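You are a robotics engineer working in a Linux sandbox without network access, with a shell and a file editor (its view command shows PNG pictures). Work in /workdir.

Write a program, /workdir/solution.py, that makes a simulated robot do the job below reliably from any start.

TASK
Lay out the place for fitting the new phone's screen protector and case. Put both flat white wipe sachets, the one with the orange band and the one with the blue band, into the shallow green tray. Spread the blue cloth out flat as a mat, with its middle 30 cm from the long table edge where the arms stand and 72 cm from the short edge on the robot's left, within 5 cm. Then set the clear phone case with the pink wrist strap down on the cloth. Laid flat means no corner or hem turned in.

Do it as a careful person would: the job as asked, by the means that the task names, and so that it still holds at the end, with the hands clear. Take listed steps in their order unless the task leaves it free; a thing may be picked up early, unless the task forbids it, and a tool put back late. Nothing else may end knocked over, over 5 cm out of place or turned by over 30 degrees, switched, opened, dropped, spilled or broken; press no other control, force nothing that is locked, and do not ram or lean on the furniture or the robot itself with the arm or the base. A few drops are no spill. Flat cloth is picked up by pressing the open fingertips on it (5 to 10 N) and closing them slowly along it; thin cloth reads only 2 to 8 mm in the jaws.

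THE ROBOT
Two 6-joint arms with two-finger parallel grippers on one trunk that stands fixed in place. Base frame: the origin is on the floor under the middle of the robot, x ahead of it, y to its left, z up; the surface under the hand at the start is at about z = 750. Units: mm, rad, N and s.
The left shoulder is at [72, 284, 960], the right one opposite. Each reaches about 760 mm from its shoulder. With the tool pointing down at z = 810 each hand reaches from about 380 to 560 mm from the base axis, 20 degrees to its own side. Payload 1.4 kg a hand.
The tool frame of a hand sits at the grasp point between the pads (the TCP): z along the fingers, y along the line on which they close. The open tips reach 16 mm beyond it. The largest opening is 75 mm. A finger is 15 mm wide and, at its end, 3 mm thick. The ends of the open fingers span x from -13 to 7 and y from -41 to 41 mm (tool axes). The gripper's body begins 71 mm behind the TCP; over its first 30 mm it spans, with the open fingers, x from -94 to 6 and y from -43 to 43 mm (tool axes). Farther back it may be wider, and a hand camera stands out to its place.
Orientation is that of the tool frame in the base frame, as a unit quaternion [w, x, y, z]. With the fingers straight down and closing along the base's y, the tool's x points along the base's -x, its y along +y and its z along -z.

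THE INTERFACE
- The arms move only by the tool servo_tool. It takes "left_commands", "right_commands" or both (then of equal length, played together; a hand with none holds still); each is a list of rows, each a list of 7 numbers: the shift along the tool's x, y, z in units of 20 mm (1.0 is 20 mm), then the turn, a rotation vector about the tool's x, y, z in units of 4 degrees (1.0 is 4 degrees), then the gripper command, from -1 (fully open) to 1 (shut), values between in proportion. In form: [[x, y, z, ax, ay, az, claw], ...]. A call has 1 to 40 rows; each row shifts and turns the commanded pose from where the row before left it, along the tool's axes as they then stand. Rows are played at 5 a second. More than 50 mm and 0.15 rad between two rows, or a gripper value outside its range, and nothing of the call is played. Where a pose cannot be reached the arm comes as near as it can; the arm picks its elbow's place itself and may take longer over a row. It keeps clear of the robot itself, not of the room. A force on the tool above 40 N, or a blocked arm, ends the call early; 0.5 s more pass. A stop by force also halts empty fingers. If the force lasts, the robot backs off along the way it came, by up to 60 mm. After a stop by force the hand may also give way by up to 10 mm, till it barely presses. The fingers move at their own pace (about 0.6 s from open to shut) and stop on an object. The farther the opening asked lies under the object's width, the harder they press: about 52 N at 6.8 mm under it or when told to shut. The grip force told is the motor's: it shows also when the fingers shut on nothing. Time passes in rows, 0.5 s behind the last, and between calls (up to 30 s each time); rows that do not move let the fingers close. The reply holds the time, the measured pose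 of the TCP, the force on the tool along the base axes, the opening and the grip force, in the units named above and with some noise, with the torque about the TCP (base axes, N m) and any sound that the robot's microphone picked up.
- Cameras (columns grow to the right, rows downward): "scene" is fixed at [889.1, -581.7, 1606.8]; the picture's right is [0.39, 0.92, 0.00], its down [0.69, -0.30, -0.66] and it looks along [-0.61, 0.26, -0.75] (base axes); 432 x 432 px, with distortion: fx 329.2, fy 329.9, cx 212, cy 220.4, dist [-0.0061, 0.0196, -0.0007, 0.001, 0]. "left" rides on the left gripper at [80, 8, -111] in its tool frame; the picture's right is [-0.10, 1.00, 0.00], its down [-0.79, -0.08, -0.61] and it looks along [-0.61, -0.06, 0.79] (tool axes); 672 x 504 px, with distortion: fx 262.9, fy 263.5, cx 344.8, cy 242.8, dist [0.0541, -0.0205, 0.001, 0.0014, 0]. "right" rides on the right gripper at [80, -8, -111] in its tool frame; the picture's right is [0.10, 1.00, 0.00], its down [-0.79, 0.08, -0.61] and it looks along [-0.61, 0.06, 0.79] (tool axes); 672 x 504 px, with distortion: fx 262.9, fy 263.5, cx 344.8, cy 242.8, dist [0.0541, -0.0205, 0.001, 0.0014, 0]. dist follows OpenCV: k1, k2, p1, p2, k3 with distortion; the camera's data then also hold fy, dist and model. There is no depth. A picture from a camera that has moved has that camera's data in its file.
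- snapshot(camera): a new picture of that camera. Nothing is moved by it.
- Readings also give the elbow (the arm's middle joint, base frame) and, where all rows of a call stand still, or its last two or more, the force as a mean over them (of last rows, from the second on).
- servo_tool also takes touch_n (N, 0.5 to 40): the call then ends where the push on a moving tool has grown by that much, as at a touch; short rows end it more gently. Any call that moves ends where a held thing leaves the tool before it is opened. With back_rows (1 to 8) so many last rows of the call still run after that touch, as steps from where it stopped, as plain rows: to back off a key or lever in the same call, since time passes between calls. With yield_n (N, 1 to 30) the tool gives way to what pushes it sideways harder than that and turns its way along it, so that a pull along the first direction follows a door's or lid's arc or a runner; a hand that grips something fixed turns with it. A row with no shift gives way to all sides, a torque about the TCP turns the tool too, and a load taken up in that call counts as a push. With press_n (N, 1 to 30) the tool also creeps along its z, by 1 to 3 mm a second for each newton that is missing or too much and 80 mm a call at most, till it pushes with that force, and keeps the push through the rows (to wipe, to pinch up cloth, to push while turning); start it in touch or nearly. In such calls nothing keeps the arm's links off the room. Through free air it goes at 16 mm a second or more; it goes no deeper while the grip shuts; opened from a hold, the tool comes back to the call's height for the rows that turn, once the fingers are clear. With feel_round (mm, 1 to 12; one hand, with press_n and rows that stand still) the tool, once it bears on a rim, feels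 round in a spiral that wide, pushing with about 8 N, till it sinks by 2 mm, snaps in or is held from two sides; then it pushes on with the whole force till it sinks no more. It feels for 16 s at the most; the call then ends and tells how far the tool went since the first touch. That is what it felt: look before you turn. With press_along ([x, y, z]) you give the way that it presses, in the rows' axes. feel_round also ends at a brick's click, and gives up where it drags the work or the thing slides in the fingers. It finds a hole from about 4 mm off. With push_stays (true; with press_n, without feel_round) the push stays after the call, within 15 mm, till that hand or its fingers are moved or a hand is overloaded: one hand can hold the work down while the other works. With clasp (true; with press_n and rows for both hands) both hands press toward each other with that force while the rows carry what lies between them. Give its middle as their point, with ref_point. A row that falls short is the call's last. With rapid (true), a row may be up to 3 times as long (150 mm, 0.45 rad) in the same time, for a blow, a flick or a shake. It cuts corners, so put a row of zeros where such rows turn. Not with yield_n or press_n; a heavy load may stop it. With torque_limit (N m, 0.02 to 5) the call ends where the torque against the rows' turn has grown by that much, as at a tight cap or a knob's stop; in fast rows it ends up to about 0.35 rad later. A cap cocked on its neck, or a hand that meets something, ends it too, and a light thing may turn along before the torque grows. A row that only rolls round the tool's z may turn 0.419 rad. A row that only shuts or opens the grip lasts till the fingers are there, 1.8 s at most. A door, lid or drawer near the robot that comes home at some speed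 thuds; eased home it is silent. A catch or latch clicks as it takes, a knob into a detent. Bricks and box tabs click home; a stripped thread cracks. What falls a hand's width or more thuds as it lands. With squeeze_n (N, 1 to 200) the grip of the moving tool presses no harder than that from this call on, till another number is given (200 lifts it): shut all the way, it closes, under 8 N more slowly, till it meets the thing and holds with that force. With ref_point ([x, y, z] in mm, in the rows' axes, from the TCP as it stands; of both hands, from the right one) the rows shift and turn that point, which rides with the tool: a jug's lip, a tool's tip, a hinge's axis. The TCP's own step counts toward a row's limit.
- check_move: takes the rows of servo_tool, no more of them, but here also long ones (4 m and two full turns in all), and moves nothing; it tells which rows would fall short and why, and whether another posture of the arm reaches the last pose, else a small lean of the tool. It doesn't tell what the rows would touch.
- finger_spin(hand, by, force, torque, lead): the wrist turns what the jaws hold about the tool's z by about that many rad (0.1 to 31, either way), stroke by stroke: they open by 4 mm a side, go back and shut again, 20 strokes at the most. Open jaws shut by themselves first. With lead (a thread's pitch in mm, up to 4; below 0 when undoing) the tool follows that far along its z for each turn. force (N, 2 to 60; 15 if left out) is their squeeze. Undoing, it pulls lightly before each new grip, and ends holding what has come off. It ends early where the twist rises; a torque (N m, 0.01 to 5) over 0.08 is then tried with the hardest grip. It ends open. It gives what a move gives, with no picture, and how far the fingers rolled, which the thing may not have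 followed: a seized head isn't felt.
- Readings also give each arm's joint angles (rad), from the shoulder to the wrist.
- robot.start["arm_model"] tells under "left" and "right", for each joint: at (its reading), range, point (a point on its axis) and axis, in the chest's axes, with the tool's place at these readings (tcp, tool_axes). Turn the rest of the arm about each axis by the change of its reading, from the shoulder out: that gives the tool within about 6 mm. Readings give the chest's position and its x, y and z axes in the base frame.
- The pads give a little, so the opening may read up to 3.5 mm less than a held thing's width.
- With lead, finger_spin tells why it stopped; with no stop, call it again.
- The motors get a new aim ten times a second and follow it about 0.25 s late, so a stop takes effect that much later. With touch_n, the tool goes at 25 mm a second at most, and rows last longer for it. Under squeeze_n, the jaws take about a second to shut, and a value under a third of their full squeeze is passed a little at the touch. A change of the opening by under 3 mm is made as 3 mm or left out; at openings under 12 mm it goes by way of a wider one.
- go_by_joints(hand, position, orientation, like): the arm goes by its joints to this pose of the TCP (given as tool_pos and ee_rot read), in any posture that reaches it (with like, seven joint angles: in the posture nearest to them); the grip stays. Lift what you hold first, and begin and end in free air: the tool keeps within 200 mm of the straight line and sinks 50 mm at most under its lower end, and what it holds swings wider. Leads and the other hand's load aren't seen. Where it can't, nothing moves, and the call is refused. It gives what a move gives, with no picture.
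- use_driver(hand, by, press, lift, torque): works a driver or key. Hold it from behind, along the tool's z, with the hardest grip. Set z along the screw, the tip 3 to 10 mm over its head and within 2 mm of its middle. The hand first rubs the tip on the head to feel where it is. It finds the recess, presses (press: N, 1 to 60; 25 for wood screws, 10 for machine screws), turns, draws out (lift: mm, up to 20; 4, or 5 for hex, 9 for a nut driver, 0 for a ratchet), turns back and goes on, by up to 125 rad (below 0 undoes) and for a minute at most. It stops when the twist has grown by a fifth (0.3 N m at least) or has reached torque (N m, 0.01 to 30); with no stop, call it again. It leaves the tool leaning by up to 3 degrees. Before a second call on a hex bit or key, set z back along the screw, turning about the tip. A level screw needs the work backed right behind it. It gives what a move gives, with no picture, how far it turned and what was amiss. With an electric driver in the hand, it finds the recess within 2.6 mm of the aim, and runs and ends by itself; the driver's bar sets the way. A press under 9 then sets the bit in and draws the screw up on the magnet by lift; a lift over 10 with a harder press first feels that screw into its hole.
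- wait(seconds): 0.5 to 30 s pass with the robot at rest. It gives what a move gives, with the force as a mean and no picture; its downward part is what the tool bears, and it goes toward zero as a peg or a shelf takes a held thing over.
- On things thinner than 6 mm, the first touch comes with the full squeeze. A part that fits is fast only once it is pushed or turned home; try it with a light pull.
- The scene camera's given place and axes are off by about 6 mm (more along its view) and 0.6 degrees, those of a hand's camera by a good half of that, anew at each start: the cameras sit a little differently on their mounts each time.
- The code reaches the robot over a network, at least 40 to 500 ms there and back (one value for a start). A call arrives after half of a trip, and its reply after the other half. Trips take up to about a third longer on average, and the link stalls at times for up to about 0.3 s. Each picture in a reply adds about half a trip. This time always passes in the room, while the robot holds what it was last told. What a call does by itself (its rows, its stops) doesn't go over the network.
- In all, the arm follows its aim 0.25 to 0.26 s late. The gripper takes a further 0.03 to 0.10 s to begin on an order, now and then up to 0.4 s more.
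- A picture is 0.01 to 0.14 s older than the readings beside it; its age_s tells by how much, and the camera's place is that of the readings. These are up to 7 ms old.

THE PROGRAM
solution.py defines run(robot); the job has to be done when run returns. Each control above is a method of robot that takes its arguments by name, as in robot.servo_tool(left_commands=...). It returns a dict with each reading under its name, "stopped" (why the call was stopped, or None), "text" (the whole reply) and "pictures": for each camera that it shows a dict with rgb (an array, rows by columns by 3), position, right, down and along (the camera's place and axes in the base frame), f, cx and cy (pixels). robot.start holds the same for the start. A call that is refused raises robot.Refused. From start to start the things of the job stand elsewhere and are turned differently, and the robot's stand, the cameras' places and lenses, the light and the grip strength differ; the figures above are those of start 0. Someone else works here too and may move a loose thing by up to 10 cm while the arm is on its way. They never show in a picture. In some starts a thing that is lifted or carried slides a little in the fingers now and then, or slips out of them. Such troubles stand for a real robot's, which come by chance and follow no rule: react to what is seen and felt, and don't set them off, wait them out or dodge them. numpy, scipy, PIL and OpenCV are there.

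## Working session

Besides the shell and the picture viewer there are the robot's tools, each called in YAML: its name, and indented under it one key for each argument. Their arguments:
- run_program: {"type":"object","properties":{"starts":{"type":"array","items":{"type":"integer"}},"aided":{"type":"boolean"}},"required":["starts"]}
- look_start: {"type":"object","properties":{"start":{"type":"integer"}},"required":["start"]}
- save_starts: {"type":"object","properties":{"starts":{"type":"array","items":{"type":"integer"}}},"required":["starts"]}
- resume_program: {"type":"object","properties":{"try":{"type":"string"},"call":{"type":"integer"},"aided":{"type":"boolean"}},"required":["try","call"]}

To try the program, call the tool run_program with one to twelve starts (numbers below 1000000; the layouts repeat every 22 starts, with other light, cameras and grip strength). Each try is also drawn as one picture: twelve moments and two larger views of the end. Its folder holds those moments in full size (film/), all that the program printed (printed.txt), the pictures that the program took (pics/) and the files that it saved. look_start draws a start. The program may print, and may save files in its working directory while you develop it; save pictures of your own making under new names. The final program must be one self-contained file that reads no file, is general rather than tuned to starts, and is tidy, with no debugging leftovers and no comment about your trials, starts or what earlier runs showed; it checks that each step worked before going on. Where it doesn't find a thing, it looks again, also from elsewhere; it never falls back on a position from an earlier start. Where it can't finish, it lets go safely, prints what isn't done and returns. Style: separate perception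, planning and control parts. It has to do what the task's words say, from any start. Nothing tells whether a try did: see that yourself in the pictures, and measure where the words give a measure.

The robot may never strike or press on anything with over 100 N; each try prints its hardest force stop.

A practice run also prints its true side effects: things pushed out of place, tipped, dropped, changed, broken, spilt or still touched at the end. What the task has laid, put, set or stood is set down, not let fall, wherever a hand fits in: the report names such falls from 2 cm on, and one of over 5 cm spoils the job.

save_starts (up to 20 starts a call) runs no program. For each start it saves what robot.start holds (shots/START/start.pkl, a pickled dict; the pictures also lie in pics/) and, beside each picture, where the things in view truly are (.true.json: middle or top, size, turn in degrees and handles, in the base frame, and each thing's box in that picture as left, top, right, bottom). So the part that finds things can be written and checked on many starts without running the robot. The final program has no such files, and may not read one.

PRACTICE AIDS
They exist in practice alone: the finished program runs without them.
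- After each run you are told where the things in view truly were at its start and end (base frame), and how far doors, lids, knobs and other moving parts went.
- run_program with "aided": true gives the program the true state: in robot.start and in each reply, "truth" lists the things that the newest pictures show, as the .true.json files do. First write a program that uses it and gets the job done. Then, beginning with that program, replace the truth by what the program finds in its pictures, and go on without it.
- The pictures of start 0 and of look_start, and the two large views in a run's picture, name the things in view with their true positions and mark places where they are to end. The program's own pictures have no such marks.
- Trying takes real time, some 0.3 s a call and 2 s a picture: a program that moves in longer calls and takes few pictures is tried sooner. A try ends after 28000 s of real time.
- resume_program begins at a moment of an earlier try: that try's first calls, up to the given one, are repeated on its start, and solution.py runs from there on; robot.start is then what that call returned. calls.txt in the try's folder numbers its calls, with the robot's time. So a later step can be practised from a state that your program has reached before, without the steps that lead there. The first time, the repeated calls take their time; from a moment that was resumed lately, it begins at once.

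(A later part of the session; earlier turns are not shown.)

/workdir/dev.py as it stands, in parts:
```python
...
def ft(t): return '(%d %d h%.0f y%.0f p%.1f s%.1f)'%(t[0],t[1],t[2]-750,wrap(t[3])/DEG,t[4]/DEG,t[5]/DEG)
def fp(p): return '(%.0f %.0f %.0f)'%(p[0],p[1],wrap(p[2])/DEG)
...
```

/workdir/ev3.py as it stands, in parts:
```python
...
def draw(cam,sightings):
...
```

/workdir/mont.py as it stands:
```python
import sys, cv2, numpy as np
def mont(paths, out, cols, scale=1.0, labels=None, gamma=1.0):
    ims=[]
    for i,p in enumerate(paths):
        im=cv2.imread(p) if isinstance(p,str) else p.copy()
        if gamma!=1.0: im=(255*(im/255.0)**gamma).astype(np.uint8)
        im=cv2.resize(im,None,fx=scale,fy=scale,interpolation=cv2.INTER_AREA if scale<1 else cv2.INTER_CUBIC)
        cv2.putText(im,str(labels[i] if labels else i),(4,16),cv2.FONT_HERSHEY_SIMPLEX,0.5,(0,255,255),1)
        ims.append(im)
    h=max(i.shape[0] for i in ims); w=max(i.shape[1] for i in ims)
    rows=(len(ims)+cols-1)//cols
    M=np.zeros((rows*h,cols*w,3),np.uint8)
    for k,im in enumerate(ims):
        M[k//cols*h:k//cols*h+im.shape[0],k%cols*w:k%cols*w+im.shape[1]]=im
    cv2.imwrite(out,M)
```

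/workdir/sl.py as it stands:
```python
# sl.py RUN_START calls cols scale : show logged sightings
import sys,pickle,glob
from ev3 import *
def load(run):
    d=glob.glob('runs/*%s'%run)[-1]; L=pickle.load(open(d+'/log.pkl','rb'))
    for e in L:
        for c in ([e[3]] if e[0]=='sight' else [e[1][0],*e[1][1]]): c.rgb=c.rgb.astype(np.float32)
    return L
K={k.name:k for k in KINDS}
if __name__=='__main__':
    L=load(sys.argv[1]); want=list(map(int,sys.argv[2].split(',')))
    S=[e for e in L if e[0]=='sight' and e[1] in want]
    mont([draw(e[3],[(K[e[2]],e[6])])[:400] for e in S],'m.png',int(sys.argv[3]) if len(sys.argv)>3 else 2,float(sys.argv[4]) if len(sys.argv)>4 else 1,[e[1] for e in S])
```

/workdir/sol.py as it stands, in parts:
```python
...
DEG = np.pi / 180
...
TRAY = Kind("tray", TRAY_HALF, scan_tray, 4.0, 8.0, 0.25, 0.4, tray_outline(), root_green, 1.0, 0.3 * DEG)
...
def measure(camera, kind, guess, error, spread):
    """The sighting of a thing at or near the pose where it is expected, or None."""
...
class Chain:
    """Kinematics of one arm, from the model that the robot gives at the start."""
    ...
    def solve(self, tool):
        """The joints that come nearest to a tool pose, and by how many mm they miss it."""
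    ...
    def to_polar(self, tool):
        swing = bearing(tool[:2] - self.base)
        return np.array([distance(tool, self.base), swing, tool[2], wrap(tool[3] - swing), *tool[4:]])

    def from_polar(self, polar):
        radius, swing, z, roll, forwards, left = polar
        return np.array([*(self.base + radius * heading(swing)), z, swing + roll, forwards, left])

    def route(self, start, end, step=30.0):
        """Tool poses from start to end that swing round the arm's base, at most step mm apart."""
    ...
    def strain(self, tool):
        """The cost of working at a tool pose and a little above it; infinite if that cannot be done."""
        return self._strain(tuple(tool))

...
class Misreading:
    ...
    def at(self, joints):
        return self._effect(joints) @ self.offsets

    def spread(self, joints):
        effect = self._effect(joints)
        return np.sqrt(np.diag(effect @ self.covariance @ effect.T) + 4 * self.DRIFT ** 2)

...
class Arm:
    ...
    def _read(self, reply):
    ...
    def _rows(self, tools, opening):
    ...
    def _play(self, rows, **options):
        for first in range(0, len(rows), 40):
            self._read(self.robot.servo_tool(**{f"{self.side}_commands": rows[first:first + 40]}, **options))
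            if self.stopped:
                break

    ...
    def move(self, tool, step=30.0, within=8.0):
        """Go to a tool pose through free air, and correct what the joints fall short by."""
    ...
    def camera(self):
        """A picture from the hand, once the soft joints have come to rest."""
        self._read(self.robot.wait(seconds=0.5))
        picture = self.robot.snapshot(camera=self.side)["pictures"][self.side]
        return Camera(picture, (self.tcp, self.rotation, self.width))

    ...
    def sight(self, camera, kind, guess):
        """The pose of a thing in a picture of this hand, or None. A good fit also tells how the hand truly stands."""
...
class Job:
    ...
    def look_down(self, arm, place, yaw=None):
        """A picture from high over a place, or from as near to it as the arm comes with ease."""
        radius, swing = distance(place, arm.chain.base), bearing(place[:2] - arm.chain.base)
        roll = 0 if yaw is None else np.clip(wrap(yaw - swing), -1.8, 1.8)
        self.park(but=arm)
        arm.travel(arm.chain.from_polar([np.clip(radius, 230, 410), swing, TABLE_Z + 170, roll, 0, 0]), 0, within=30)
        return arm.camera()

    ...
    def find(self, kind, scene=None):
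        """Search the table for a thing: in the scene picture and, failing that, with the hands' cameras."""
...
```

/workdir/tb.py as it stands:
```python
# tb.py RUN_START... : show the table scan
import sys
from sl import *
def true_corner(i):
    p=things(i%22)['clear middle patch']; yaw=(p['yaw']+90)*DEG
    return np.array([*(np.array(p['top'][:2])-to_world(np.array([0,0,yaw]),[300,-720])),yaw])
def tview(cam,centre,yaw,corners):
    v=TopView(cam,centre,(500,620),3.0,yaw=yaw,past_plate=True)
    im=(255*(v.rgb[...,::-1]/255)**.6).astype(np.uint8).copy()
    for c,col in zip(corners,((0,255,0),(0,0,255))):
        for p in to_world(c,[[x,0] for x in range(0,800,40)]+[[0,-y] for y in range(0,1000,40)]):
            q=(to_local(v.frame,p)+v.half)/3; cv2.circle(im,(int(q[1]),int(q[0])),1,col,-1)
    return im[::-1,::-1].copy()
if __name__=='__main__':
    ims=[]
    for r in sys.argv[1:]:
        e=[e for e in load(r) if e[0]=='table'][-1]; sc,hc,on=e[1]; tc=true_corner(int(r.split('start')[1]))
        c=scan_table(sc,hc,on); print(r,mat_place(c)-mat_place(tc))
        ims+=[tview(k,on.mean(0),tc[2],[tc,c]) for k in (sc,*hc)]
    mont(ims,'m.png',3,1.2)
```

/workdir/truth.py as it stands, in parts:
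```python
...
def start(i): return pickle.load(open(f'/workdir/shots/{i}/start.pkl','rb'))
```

```bash
cd /workdir && python -c "
from mont import *
d='runs/019_start1/'
a=[cv2.imread(d+'pics/%s_scene.png'%n)[270:432,150:330] for n in ('134','174')]
a=[cv2.resize(i,None,fx=3,fy=3,interpolation=cv2.INTER_CUBIC) for i in a]
mont(a+[d+'pics/140_left.png',d+'pics/151_left.png'],'m.png',2,1,gamma=0.8)"; python -c "
import json
J=json.load(open('/workdir/shots/1/pics/000_scene.true.json'))
for t in (J['things'] if isinstance(J,dict) else J): print(t)
" | cut -c1-250
```

```text
{'name': 'dry wipe sachet', 'centre': [198.0, 232.0, 751.0], 'size': [55.0, 50.0, 3.0], 'yaw': 33.0, 'tilt': 0, 'foot_top_z': [750.0, 753.0], 'box': [326, 230, 351, 251]}
{'name': 'fitting tray', 'centre': [351.0, 235.0, 756.0], 'size': [97.0, 185.0, 12.0], 'yaw': -10.0, 'tilt': 0, 'foot_top_z': [750.0, 761.0], 'box': [260, 232, 326, 300]}
{'name': 'wet wipe sachet', 'centre': [211.0, 84.0, 751.0], 'size': [55.0, 50.0, 3.0], 'yaw': 159.0, 'tilt': 0, 'foot_top_z': [750.0, 753.0], 'box': [288, 199, 313, 215]}
{'name': 'microfibre cloth', 'centre': [304.0, -52.0, 751.0], 'corners': [[381.0, -121.0, 751.0], [369.0, 26.0, 751.0], [222.0, 18.0, 751.0], [234.0, -129.0, 751.0]], 'top_z': 752.0, 'own_corners': [[222.0, 18.0, 751.0], [234.0, -129.0, 751.0], [381.
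{'name': 'clear middle patch', 'top': [450.0, -220.0, 750.0], 'size': [200.0, 260.0], 'yaw': -90.0}
{'name': 'clear phone case', 'centre': [522.0, 384.0, 758.0], 'size': [85.0, 173.0, 11.0], 'yaw': -133.0, 'tilt': 2, 'foot_top_z': [750.0, 766.0], 'box': [231, 318, 310, 365]}
{'name': 'screen protector', 'centre': [486.0, 404.0, 751.0], 'size': [72.0, 160.0, 0.0], 'yaw': -170.0, 'tilt': 0, 'foot_top_z': [750.0, 752.0], 'box': [254, 311, 279, 332]}
{'name': 'backing film', 'centre': [490.0, 405.0, 751.0], 'size': [79.0, 160.0, 0.0], 'yaw': -170.0, 'tilt': 0, 'foot_top_z': [750.0, 751.0], 'box': [252, 311, 279, 333]}
{'name': 'paper sleeve', 'centre': [484.0, 419.0, 752.0], 'corners': [[537.0, 349.0, 751.0], [511.0, 500.0, 752.0], [431.0, 487.0, 752.0], [457.0, 335.0, 751.0]], 'top_z': 755.0, 'box': [257, 314, 330, 381]}
{'name': 'wrist strap', 'centre': [593.0, 253.0, 754.0], 'corners': [[630.0, 242.0, 753.0], [605.0, 297.0, 756.0], [550.0, 247.0, 753.0], [596.0, 219.0, 753.0]], 'top_z': 756.0, 'box': [196, 298, 230, 330]}
{'name': 'card holder', 'centre': [411.0, -407.0, 752.0], 'size': [132.0, 63.0, 3.0], 'yaw': -92.0, 'tilt': 1, 'foot_top_z': [750.0, 754.0], 'box': [141, 120, 173, 147]}
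{'name': 'new phone', 'centre': [632.0, 76.0, 755.0], 'size': [76.0, 164.0, 10.0], 'yaw': -90.0, 'tilt': 1, 'foot_top_z': [749.0, 761.0], 'box': [130, 244, 199, 291]}
{'name': 'triangle card', 'centre': [369.0, -431.0, 751.0], 'size': [54.0, 57.0, 1.0], 'yaw': -54.0, 'tilt': 1, 'foot_top_z': [750.0, 752.0], 'box': [154, 118, 176, 133]}
{'name': 'strap collar', 'centre': [597.0, 308.0, 756.0], 'moves': 'turns', 'axis': [0.93, 0.38, -0.03], 'pivot': [592.0, 321.0, 756.0], 'now': -0.8, 'shut_open': [-95.0, 95.0], 'box': [219, 325, 231, 336]}
{'name': 'trapezium card', 'centre': [286.0, -441.0, 750.0], 'size': [62.0, 58.0, 1.0], 'yaw': -86.0, 'tilt': 0, 'foot_top_z': [750.0, 751.0], 'box': [182, 108, 199, 124]}
{'name': 'circle card', 'centre': [350.0, -453.0, 750.0], 'size': [52.0, 46.0, 1.0], 'yaw': -90.0, 'tilt': 0, 'foot_top_z': [750.0, 751.0], 'box': [158, 114, 175, 121]}
```

View /workdir/m.png

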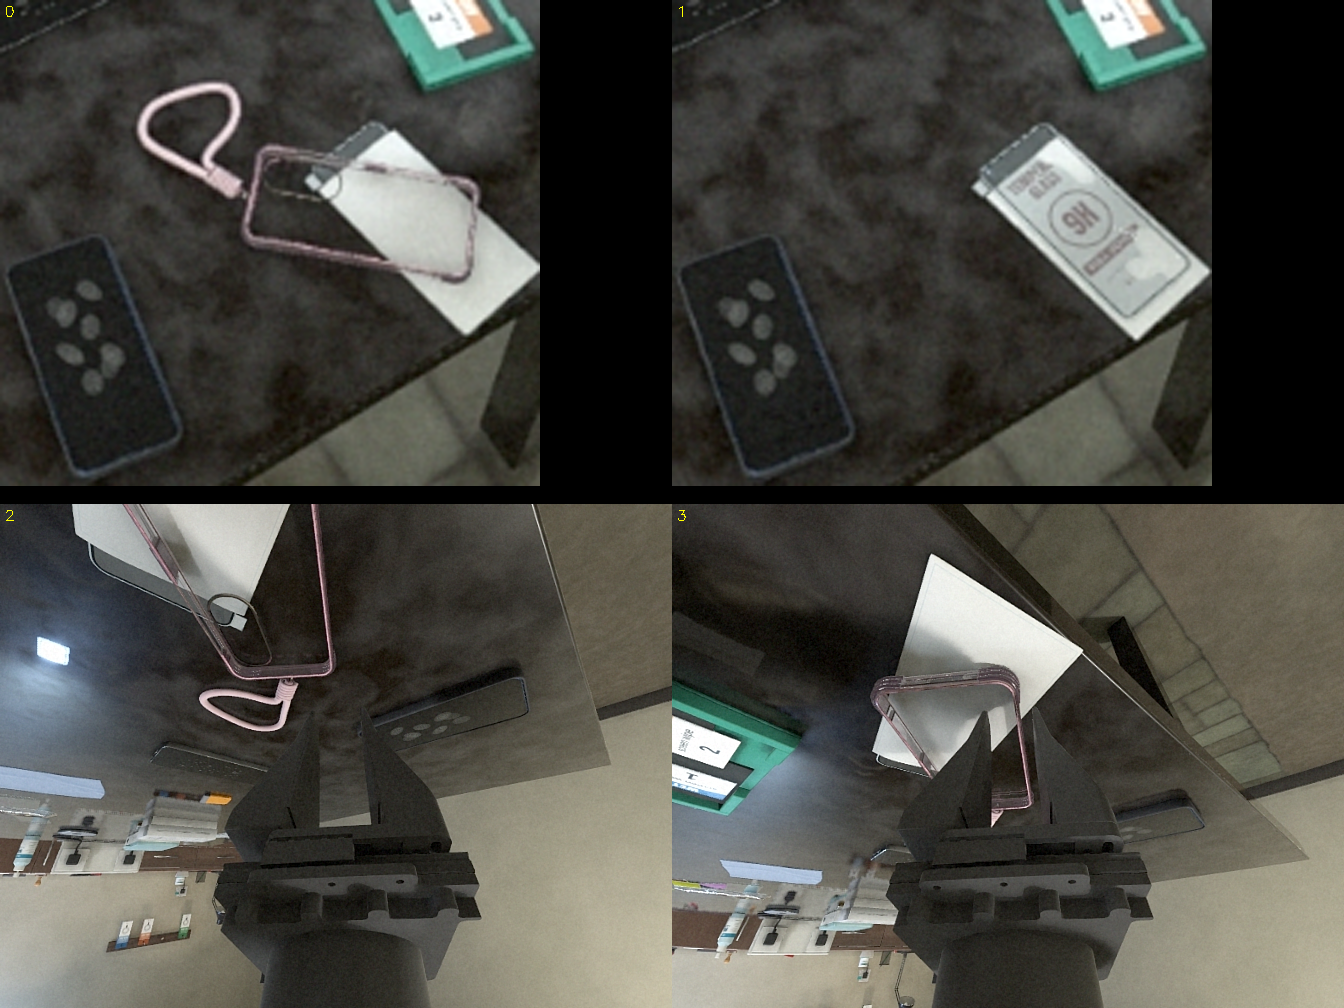

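```bash
cd /workdir && cat > jl.py <<'E'
import pickle
from sol import *
np.set_printoptions(precision=2,suppress=True,linewidth=200)
S=pickle.load(open('shots/18/start.pkl','rb'))
c=Chain(S,'left'); print(c.limits.T, c.base, c.axes, sep='\n')
for t in [(636,331,0,-40,28,0),(590,267,0,-43,15,0),(598,268,2,-43,15,10),(510,348,0,-43,15,0),(511,349,80,-43,15,10),(511,445,0,-43,15,0),(591,382,0,-40,28,0),(590,267,0,-43,0,0),(590,267,0,-43,0,10),(590,267,0,-43,0,18)]:
  for h in (0,75):
    tool=np.array([t[0],t[1],750+t[2]+h,t[3]*DEG,t[4]*DEG,t[5]*DEG]); j,m=c.solve(tool)
    print(t,h,j,'%.1f'%m,'%.1f'%c.strain(tool))
E
python jl.py; cat pl3.py; grep -n "^1[128][0-9] " runs/019_start18/calls.txt | cut -c1-200 | head -20
```

```text
[[-2.58 -1.54  0.03 -1.54  0.03 -2.06]
 [ 3.02  2.06  3.05  1.54  3.11  2.06]]
[ 60.  299.9]
[[ 0.    0.   -1.  ]
 [ 0.5   0.87  0.  ]
 [ 0.5   0.87  0.  ]
 [ 0.5   0.87  0.  ]
 [ 0.87 -0.5  -0.01]
 [ 0.01 -0.01  1.  ]]
(636, 331, 0, -40, 28, 0) 0 [-0.12  1.23  0.77  0.79  1.22 -0.75] 0.0 2.2
(636, 331, 0, -40, 28, 0) 75 [-0.12  1.18  0.57  1.04  1.22 -0.75] 0.1 inf
(590, 267, 0, -43, 15, 0) 0 [ 0.05  1.17  0.85  0.92  1.4  -0.68] 0.2 0.8
(590, 267, 0, -43, 15, 0) 75 [ 0.05  1.12  0.65  1.16  1.4  -0.68] 0.4 inf
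(598, 268, 2, -43, 15, 10) 0 [ 0.1   1.07  1.07  0.69  1.55 -0.67] 0.1 1.1
(598, 268, 2, -43, 15, 10) 75 [ 0.1   0.98  0.93  0.91  1.55 -0.67] 0.0 1.1
(510, 348, 0, -43, 15, 0) 0 [-0.12  0.84  1.5   0.63  1.37 -0.85] 0.0 0.9
(510, 348, 0, -43, 15, 0) 75 [-0.12  0.72  1.39  0.86  1.37 -0.85] 0.0 0.9
(511, 349, 80, -43, 15, 10) 0 [-0.07  0.6   1.6   0.64  1.5  -0.83] 0.0 1.2
(511, 349, 80, -43, 15, 10) 75 [-0.07  0.52  1.41  0.91  1.5  -0.83] 0.1 1.2
(511, 445, 0, -43, 15, 0) 0 [-0.33  0.93  1.31  0.77  1.34 -1.06] 0.0 1.1
(511, 445, 0, -43, 15, 0) 75 [-0.33  0.83  1.2   0.99  1.34 -1.06] 0.1 1.1
(591, 382, 0, -40, 28, 0) 0 [-0.23  1.05  1.14  0.65  1.19 -0.86] 0.0 2.3
(591, 382, 0, -40, 28, 0) 75 [-0.23  0.94  1.02  0.87  1.19 -0.86] 0.4 2.3
(590, 267, 0, -43, 0, 0) 0 [ 0.11  1.39  0.43  1.3   1.57 -0.64] 27.9 inf
(590, 267, 0, -43, 0, 0) 75 [ 0.11  1.39  0.15  1.56  1.57 -0.64] 34.4 inf
(590, 267, 0, -43, 0, 10) 0 [ 0.15  1.51  0.2   1.33  1.72 -0.6 ] 2.1 inf
(590, 267, 0, -43, 0, 10) 75 [ 0.15  1.38  0.18  1.48  1.72 -0.6 ] 17.1 inf
(590, 267, 0, -43, 0, 18) 0 [ 0.19  1.25  0.74  0.98  1.84 -0.58] 0.0 1.4
(590, 267, 0, -43, 0, 18) 75 [ 0.19  1.21  0.53  1.23  1.84 -0.58] 0.1 inf
import sys,time
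from tb import *
from dev import ft,fp
from multiprocessing import Pool
def one(i):
    s=start(i); T={}
    for j in (i,i+22,i+44,i+66): T={**things(j),**T}
    P={k:np.array([*T[NAMES[k.name]]['centre'][:2],T[NAMES[k.name]].get('yaw',0)*DEG]) for k in KINDS}
    tc=true_corner(i); chains=[Chain(s,h) for h in ('left','right')]; mat=np.array([*mat_place(tc),tc[2]])
    t=time.time(); goals=list(places_on_cloth(mat)); out='%d goals %d '%(i,len(goals))
    def best(case,goals):
        o=[(c,ch,tl) for ch in (0,1) for c,tl in case_options(chains[ch],case,goals)]
        return min(o,key=lambda a:a[0]) if o else None,len(o)
    b,n=best(P[CASE],goals)
    if b is None:
        st=list(staging_places(chains,P[CLOTH][:2],goals,[(TRAY,P[TRAY]),(CLOTH,mat)],tc)); out+='stages %d %.0fs '%(len(st),time.time()-t)
        b,n=best(P[CASE],st)
    return out+('n%d c%.1f %s %s'%(n,b[0],'lr'[b[1]],' '.join(map(ft,(b[2][0],b[2][3])))) if b else 'NONE')+' %.0fs'%(time.time()-t)
if __name__=='__main__':
    for r in Pool(2).imap(one,range(22)): print(r)
110:110 152.7 s servo_tool
111:111 152.8 s snapshot
112:112 154.8 s snapshot
113:113 155.8 s check_move
114:114 159.5 s servo_tool
115:115 160.3 s servo_tool
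116:116 161.1 s servo_tool
117:117 161.9 s servo_tool
118:118 163.0 s wait
119:119 163.1 s snapshot
120:120 163.3 s check_move
121:121 164.3 s servo_tool
122:122 165.1 s servo_tool
123:123 166.2 s wait
124:124 166.3 s snapshot
125:125 166.5 s check_move
126:126 166.8 s check_move
127:127 167.6 s servo_tool
128:128 168.4 s servo_tool
129:129 169.4 s servo_tool
```

```bash
cd /workdir && cat dbg.py; python sl.py 019_start18 133,138,155,162,192,119 2 1; for s in 5 7; do grep -B8 -A12 'squeeze_n' runs/019_start$s/out.txt | tail -21 | cut -c1-120; done
```

```text
# dbg.py RUN_START calls : refit logged sightings, verbosely
import sys
from sl import *
from dev import fp
L=load(sys.argv[1]); want=list(map(int,sys.argv[2].split(','))); ims=[]
for e in L:
    if e[0]=='sight' and e[1] in want and (len(sys.argv)<4 or sys.argv[3] in e[2]):
        _,n,name,cam,guess,err,s,spread=e; k=K[name]; best=None
        for reaches in ((10,6,3,2,1),(26,18,12,7,4,2,1)):
            f=fit_outline(cam,k,guess,err,spread,reaches)
            print(n,name,'prior',err*[57,57,1],f and (fp(f.pose),f.error*[57,57,1],round(f.found,2),round(f.in_view,2)))
            if f and (best is None or f.found>best.found): best=f
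        ims.append(draw(cam,[(k,best)])[:420])
mont(ims,'m.png',2,1)
141  see case (678 -134 -180) e[ 0.8 -2.5 -2.9] 0.64/0.72 guess (676 -137 -180)
143 r  2r (638 -195 h27 y91 p-0.4 s-17.9) w24.9 F[-10  -4   2]  
145  see case (677 -134 180) e[ 1.5 -2.3 -0.1] 0.65/0.72 guess (678 -134 -180)
147 r  4r (640 -193 h8 y90 p-0.1 s-18.2) w24.9 F[4 0 1]  
148 r  4r (640 -193 h1 y90 p-0.0 s-18.2) w24.9 F[-4 -2  3] press_n=2.5 
149 r  4r (640 -193 h1 y90 p-0.0 s-18.2) w25.1 F[-2  0  4] press_n=2.5 
150 r  3r (641 -193 h-1 y90 p-0.6 s-18.7) w14.1 F[2 0 4]  
151 r  4r (640 -193 h-1 y90 p-0.7 s-18.6) w14.1 F[0 1 4] press_n=2.5 
152 r  5r (643 -192 h-3 y90 p-0.3 s-19.2) w1.7 F[-4 -1  5] squeeze_n=25.0 
153 r  8r (637 -193 h20 y90 p-0.5 s-17.5) w1.7 F[-5 -1  0]  
154 r  4r (635 -193 h38 y90 p-0.5 s-17.5) w1.7 F[1 0 0]  
155 r  7r (590 -207 h114 y90 p-0.3 s-17.5) w1.7 F[ 8  2 -1]  
157 r 42r (278 -382 h121 y-105 p-0.5 s0.4) w1.7 F[ 4 -3  1]  
158 r 11r (255 -467 h42 y-105 p0.1 s0.2) w1.7 F[0 1 1]  
160  see cloth (204 -514 50) e[-0.2 -0.2 -4.7] 0.00/0.00 guess (202 -515 50)
161 r  1r (257 -467 h41 y-105 p0.3 s0.4) w1.7 F[0 0 1]  
162 r  6r (256 -465 h2 y-105 p-0.3 s-0.3) w1.7 F[-2  0  0]  
163 r  4r (257 -465 h-2 y-105 p-0.3 s-0.3) w1.7 F[-1  0  3] press_n=2.5 
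164 r  4r (257 -465 h-2 y-105 p-0.3 s-0.3) w14.7 F[-1  1  2]  
165 r  6r (254 -461 h48 y-106 p-0.7 s-1.4) w14.7 F[ 0  1 -3]  
166 r  1r (255 -461 h55 y-105 p-0.7 s-1.4) w14.7 F[ 0  0 -2]  
110  see case (752 -125 -178) e[-1.3  2.4 -6.3] 0.64/0.65 guess (748 -122 -175)
112 r  2r (718 -183 h36 y92 p0.2 s-35.3) w25.5 F[-2 -2  2]  
113 r  1r (715 -185 h28 y92 p-0.2 s-34.8) w25.5 F[-7 -3  3]  
115  see case (751 -123 179) e[-0.9  2.9 -5.7] 0.56/0.64 guess (752 -125 -178)
117 r  3r (716 -182 h14 y90 p-0.1 s-35.7) w25.5 F[3 1 2]  
118 r  4r (716 -183 h14 y90 p-0.4 s-35.8) w25.8 F[-7 -1  5] press_n=2.5 
119 r  3r (717 -182 h11 y89 p-0.5 s-35.9) w13.6 F[-3  0  3]  
120 r  4r (717 -182 h10 y89 p-0.5 s-35.9) w13.6 F[-1  1  4] press_n=2.5 
121 r  5r (720 -182 h8 y89 p-0.3 s-37.3) w1.4 F[-9 -3  2] squeeze_n=25.0 
122 r  6r (709 -183 h9 y90 p-0.8 s-34.2) w1.4 F[-7 -2 -2]  
123 r  6r (706 -184 h33 y90 p-1.2 s-32.9) w1.4 F[-2  0 -2]  
124 r  2r (707 -184 h42 y90 p-1.0 s-33.1) w1.4 F[ 4  2 -2]  
125 r  6r (666 -190 h122 y95 p0.4 s-34.8) w1.4 F[8 4 0]  
126 r 38r (277 -356 h120 y-74 p0.1 s0.9) w1.4 F[1 0 1]  
127 r 10r (292 -435 h41 y-75 p-0.1 s0.5) w1.4 F[-3  4  0]  
129  see cloth (274 -504 45) e[0.8 1.4 1.8] 0.00/0.00 guess (273 -506 50)
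130 r  1r (297 -438 h40 y-75 p-0.0 s0.4) w1.4 F[-3  1  0]  
131 r  6r (301 -438 h8 y-75 p0.7 s0.5) w1.4 F[0 0 2]  
132 r  4r (301 -439 h4 y-75 p0.8 s0.3) w1.7 F[ 0 -1  3] press_n=2.5 
133 r  4r (299 -437 h3 y-75 p0.5 s-0.0) w14.6 F[-2  0  2]  
134 r  6r (296 -434 h47 y-75 p-0.5 s-0.8) w14.6 F[ 0  0 -2]  
```

View /workdir/m.png

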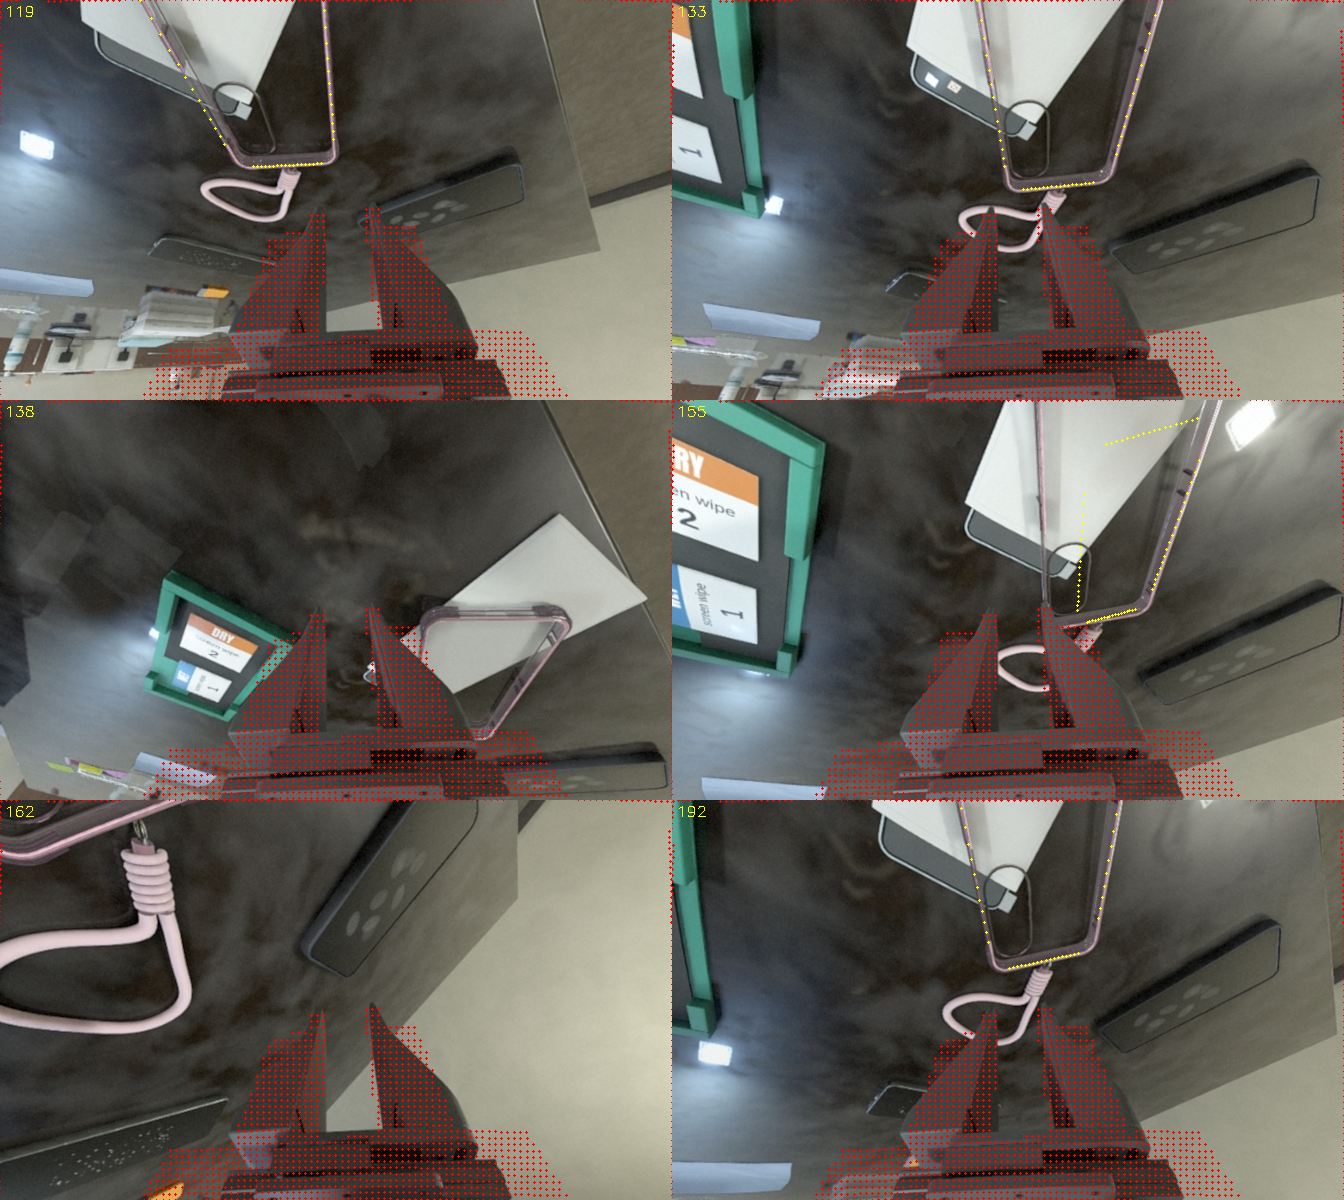

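```bash
cd /workdir && cat > cp.py <<'E'
import sys
from sl import *
np.set_printoptions(precision=1,suppress=True,linewidth=200)
for run in sys.argv[1:]:
  L=load(run); last=None
  for e in L:
    if e[0]=='sight' and e[1]!=last:
        last=e[1]; c=e[3]
        if len(sys.argv)==2 or np.linalg.norm(c.eye-[80,8*np.sign(c.eye[1]),-111])>9: print(run,e[1],'eye',c.eye,'tcp',c.pivot, e[2])
E
python cp.py 019_start18 | sed -n 15,32p; python cp.py 019_start1 019_start5 019_start7; sed -n '126,140p;150,156p' runs/019_start18/calls.txt; cat runs/019_start18/pics/$(ls runs/019_start18/pics | grep left.json | sed -n 22p)
```

```text
019_start18 87 eye [  79.8   -7.7 -110.7] tcp [356.2 -90.5 797.6] cloth
019_start18 101 eye [  79.8   -7.2 -110.5] tcp [ 498.3 -294.   840.1] cloth
019_start18 106 eye [  79.9   -7.6 -110.5] tcp [ 494.4 -296.   794. ] cloth
019_start18 119 eye [  80.8    8.2 -111.3] tcp [619.4 340.7 843.5] case
019_start18 124 eye [  81.     7.9 -111.2] tcp [627.4 329.1 786.9] case
019_start18 133 eye [  80.5    7.5 -110.9] tcp [591.4 283.5 831.4] case
019_start18 138 eye [  80.7    7.2 -111.6] tcp [503.5 349.8 836.9] case
019_start18 149 eye [  80.5    8.1 -111.3] tcp [619.5 346.8 835.4] case
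019_start18 155 eye [  80.5    7.6 -111.6] tcp [592.4 267.9 847.5] case
019_start18 162 eye [  80.8    7.9 -111.2] tcp [715.5 255.2 836.6] case
019_start18 173 eye [  80.8    8.2 -111.2] tcp [614.5 337.9 821.2] case
019_start18 179 eye [  80.7    8.1 -111.1] tcp [585.7 277.9 837.6] case
019_start18 192 eye [  80.7    7.8 -111.1] tcp [595.2 268.6 836.8] case
019_start18 196 eye [  80.7    7.8 -110.9] tcp [582.6 271.2 786.5] case
019_start18 218 eye [  79.9   -7.7 -110.6] tcp [ 322.6 -160.4  844.2] case
019_start18 222 eye [  79.8   -7.3 -110.7] tcp [376.6 -43.5 843.6] case
019_start18 226 eye [  79.7   -8.1 -110.7] tcp [383.9 -39.3 797.1] case
019_start18 239 eye [  79.8   -7.8 -110.9] tcp [ 510.4 -231.3  808.4] cloth
126 166.8 s check_move
127 167.6 s servo_tool
128 168.4 s servo_tool
129 169.4 s servo_tool
130 170.2 s servo_tool
131 171.1 s servo_tool
132 172.2 s wait
133 172.3 s snapshot
134 172.5 s check_move
135 173.7 s check_move
136 175.3 s servo_tool
137 176.4 s wait
138 176.4 s snapshot
139 180.1 s servo_tool
140 180.1 s snapshot
150 191.0 s check_move
151 191.1 s check_move
152 191.2 s check_move
153 192.4 s servo_tool
154 193.5 s wait
155 193.6 s snapshot
156 194.9 s check_move
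{"position": [529.7, 425.0, 885.9], "right": [0.6924, 0.7193, -0.0566], "down": [0.3555, -0.2719, 0.8943], "along": [0.6278, -0.6394, -0.444], "f": 262.9, "cx": 344.8, "cy": 242.8, "fy": 263.5, "dist": [0.0541, -0.0205, 0.001, 0.0014, 0], "model": "radial", "age_s": 0.052}
```

```bash
cd /workdir && cat > dr.py <<'E'
import sys
from sl import *
np.set_printoptions(precision=2,suppress=True,linewidth=200)
L=load('019_start18'); ims=[]
for e in L:
    if e[0]=='sight' and e[1] in (138,155,192,133):
        c=e[3]; print(e[1],c.position,c.axes[:,2],e[5]*[57,57,1])
        ims.append(draw(c,[(CASE,Sighting(np.array([575,337,-133*DEG]),e[5],None,0,0)),(TRAY,Sighting(np.array([404,176,7*DEG]),e[5],None,0,0))])[:400])
mont(ims,'m.png',2,1)
E
python dr.py; grep -h age_s runs/019_start18/pics/*left.json | sed 's/.*age_s//' | tr '\n' ' '
```

```text
133 [520.8 367.5 913.9] [ 0.53 -0.62 -0.58] [ 2.12 -4.08  2.99]
138 [436.  432.2 924.5] [ 0.5  -0.61 -0.61] [ 2.7  -3.89  2.12]
155 [514.9 339.4 936.2] [ 0.57 -0.54 -0.62] [ 1.82 -4.46  5.01]
192 [518.2 339.6 926. ] [ 0.57 -0.53 -0.63] [ 1.82 -4.51  5.11]
": 0.03} ": 0.025} ": 0.041} ": 0.043} ": 0.044} ": 0.046} ": 0.038} ": 0.053} ": 0.037} ": 0.037} ": 0.026} ": 0.045} ": 0.037} ": 0.054} ": 0.037} ": 0.049} ": 0.04} ": 0.025} ": 0.041} ": 0.026} ": 0.026} ": 0.052} ": 0.038} ": 0.056} ": 0.027} ": 0.042} 
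```

View /workdir/m.png

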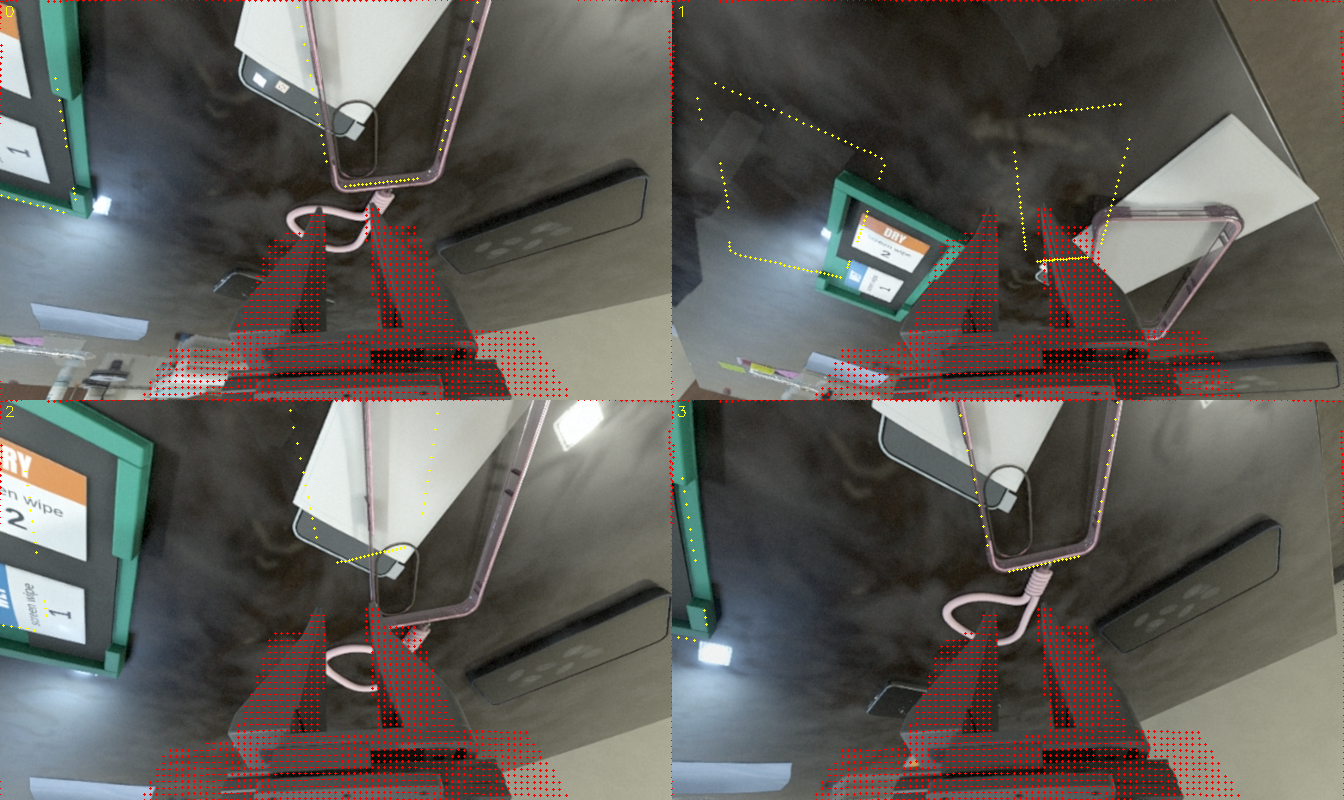

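```bash
cd /workdir && cp solution.py wrapper.py && cat > solution.py <<'E'
import numpy as np, cv2
def run(robot):
    def show(r): print(r['time'],r['left_tool_pos'],r['left_ee_rot'],r['left_joint angles'],r['left_elbow'],r['left_ft_force'],r['stopped'])
    show(robot.start); print(robot.start['text'][:600])
    ims=[]
    for k in range(4):
        r=robot.snapshot(camera='left'); p=r['pictures']['left']; ims.append(p['rgb'][:400]); print(p['position'],p['along'],p.get('age_s'))
        r=robot.snapshot(camera='scene'); s=np.zeros((400,672,3),np.uint8); s[:,:432]=r['pictures']['scene']['rgb'][32:]; ims.append(s)
        show(robot.wait(seconds=0.5*(k+1)))
    cv2.imwrite('t.png',cv2.resize(np.vstack([np.hstack(ims[i:i+2]) for i in range(0,8,2)])[...,::-1],None,fx=.75,fy=.75))
E
```

```text
(no output)
```

resume_program:
  try: "019_start18"
  call: 136

```text
start 18: the program ran to its end; ended at 184 s after 12 calls; force stops 0; side effects: none; picture: runs/020_start18/film.png
truly, at the start (base frame, mm): dry wipe sachet middle [272.0, 274.0, 751.0], turned 67.0 degrees; fitting tray middle [407.0, 162.0, 756.0], turned -173.0 degrees; wet wipe sachet middle [298.0, 102.0, 751.0], turned 64.0 degrees; microfibre cloth middle [354.0, -102.0, 751.0], its own corners [[272.0, -31.0, 751.0], [284.0, -179.0, 751.0], [431.0, -171.0, 751.0], [419.0, -24.0, 751.0]], 100% lying open; clear middle patch top [500.0, -270.0, 750.0], turned -90.0 degrees; clear phone case middle [572.0, 334.0, 758.0], turned -133.0 degrees; screen protector middle [536.0, 354.0, 751.0], turned -170.0 degrees; backing film middle [540.0, 355.0, 751.0], turned -170.0 degrees; paper sleeve middle [534.0, 369.0, 752.0]; wrist strap middle [643.0, 203.0, 754.0]; trapezium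 card middle [336.0, -491.0, 750.0], turned -85.0 degrees; card holder middle [462.0, -457.0, 752.0], turned -92.0 degrees; triangle card middle [420.0, -481.0, 751.0], turned -54.0 degrees; strap collar middle [647.0, 258.0, 756.0], turned to -0.8 degrees (shut -95.0, open 95.0); circle card middle [400.0, -503.0, 750.0], turned -90.0 degrees; star card middle [360.0, -513.0, 751.0], turned -90.0 degrees
truly, at the end (base frame, mm): dry wipe sachet middle [401.0, 208.0, 755.0], turned 7.0 degrees; fitting tray middle [407.0, 169.0, 756.0], turned -173.0 degrees; wet wipe sachet middle [411.0, 133.0, 755.0], turned 97.0 degrees; microfibre cloth middle [497.0, -294.0, 751.0], its own corners [[417.0, -221.0, 751.0], [426.0, -369.0, 751.0], [573.0, -364.0, 751.0], [564.0, -216.0, 751.0]], 100% lying open; clear middle patch top [500.0, -270.0, 750.0], turned -90.0 degrees; clear phone case middle [572.0, 334.0, 758.0], turned -133.0 degrees; screen protector middle [536.0, 354.0, 751.0], turned -170.0 degrees; paper sleeve middle [534.0, 369.0, 752.0]; backing film middle [540.0, 355.0, 751.0], turned -170.0 degrees; strap collar middle [647.0, 258.0, 756.0], turned to -0.8 degrees (shut -95.0, open 95.0); wrist strap middle [643.0, 203.0, 754.0]; silicone phone case middle [800.0, 325.0, 755.0], turned -9.0 degrees; blue phone middle [800.0, 325.0, 755.0], turned -9.0 degrees; trapezium card middle [336.0, -491.0, 750.0], turned -85.0 degrees; star card middle [360.0, -513.0, 751.0], turned -90.0 degrees; triangle card middle [420.0, -481.0, 751.0], turned -54.0 degrees
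truly, parts that move: strap collar turns from -95 (shut) to 95 (open) degrees: -0.8 at the start, -0.8 to -0.8 on the way, -0.8 at the end
175.3 [506.5, 350.2, 835.3] [0.104, 0.361, 0.923, -0.077] [-0.126, 0.787, 0.0, 1.286, 0.955, 1.335, -0.857] [265.1, 325.9, 1146.0] [-3.9, -1.1, -2.0] None
time: 175.3
left_tool_pos: [506.5, 350.2, 835.3]
left_ee_rot: [0.104, 0.361, 0.923, -0.077]
left_ft_force: [-3.9, -1.1, -2.0]
left_wrist_torque: [0.01, -0.09, 0.02]
left_width: 26.1
left_grasp_force: 0.1
left_joint angles: [-0.126, 0.787, 0.0, 1.286, 0.955, 1.335, -0.857]
left_elbow: [265.1, 325.9, 1146.0]
right_tool_pos: [259.7, -328.5, 1055.0]
right_ee_rot: [0.153, 0.079, 0.985, -0.012]
right_ft_force: [0.1, 0.8, -1.2]
right_wrist_torque: [-0.04, -0.04, -0.03]
right_width: 40.2
right_grasp_force: 0.0
right_joint angles: [-0.141, -0.33, 0.0, 1.787, 1.377, 1.578, 0.019]
right_elbow: [-4.9, -29
[437.1 432.4 924.2] [ 0.508  -0.6113 -0.6068] 0.045
176.7 [502.9, 349.8, 837.3] [0.1, 0.36, 0.924, -0.08] [-0.126, 0.782, 0.0, 1.29, 0.97, 1.335, -0.857] [264.0, 326.0, 1147.0] [-9.3, -2.3, -0.7] None
[435.9 432.1 924.7] [ 0.4984 -0.6123 -0.6138] 0.036
178.6 [505.0, 350.0, 839.0] [0.102, 0.36, 0.924, -0.078] [-0.126, 0.782, 0.0, 1.283, 0.969, 1.335, -0.857] [264.0, 326.0, 1147.0] [-9.4, -1.9, -0.9] None
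[437.4 432.3 926.1] [ 0.5029 -0.6118 -0.6106] 0.05
181.0 [505.1, 350.0, 839.1] [0.102, 0.36, 0.924, -0.078] [-0.126, 0.782, 0.0, 1.281, 0.97, 1.335, -0.857] [264.0, 326.0, 1147.0] [-8.4, -2.2, -1.0] None
[437.5 432.4 926.1] [ 0.5032 -0.6117 -0.6105] 0.045
183.9 [505.3, 350.1, 839.1] [0.102, 0.36, 0.924, -0.078] [-0.126, 0.782, 0.0, 1.281, 0.97, 1.335, -0.857] [264.0, 326.0, 1147.0] [-7.7, -2.2, 0.3] None
```

View /workdir/runs/020_start18/t.png

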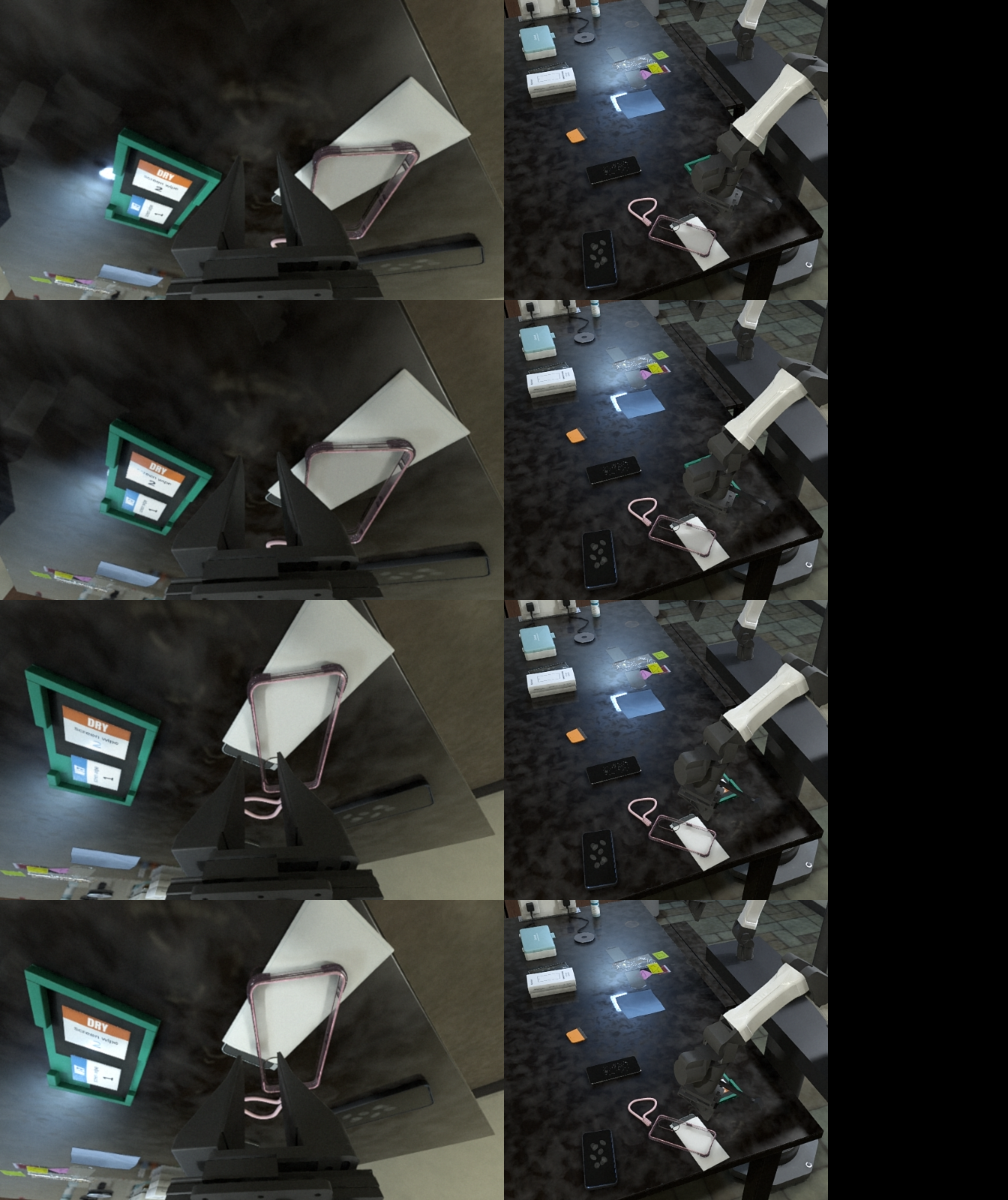

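```bash
cd /workdir && cat > solution.py <<'E'
import sys; sys.path.insert(0,'/workdir')
from dev import *
def run(robot):
    job=Job(robot); arm=job.arms[0]; c=arm.chain
    tray=job.find(TRAY)
    tray=arm.sight(job.look_down(arm,tray),TRAY,tray); home=arm.tool.copy(); print(fp(tray),ft(home))
    for r in (460,490,505,520,530,540,550,565):
        t=c.from_polar([r,-0.05,750+110,-0.7,15*DEG,0])
        arm._play(arm._rows(c.route(arm.tool,t),0)); arm._read(robot.wait(seconds=1.5))
        print('r',r,'planned elbow %.2f'%c.solve(t)[0][2],'read elbow %.2f'%arm.joints[2],'reached %.0f'%c.to_polar(arm.tool)[0],ft(arm.tool),arm.stopped)
        arm._play(arm._rows(c.route(arm.tool,home),0))
        for k in range(3):
            cam=arm.camera(); s=measure(cam,TRAY,tray,arm.misreading.at(arm.joints),arm.misreading.spread(arm.joints))
            print('    ',s and (fp(s.pose),s.error*[57,57,1],round(s.found,2)),ft(arm.tool))
            robot.wait(seconds=1)
        arm.move(home,within=5)
E
```

```text
(no output)
```

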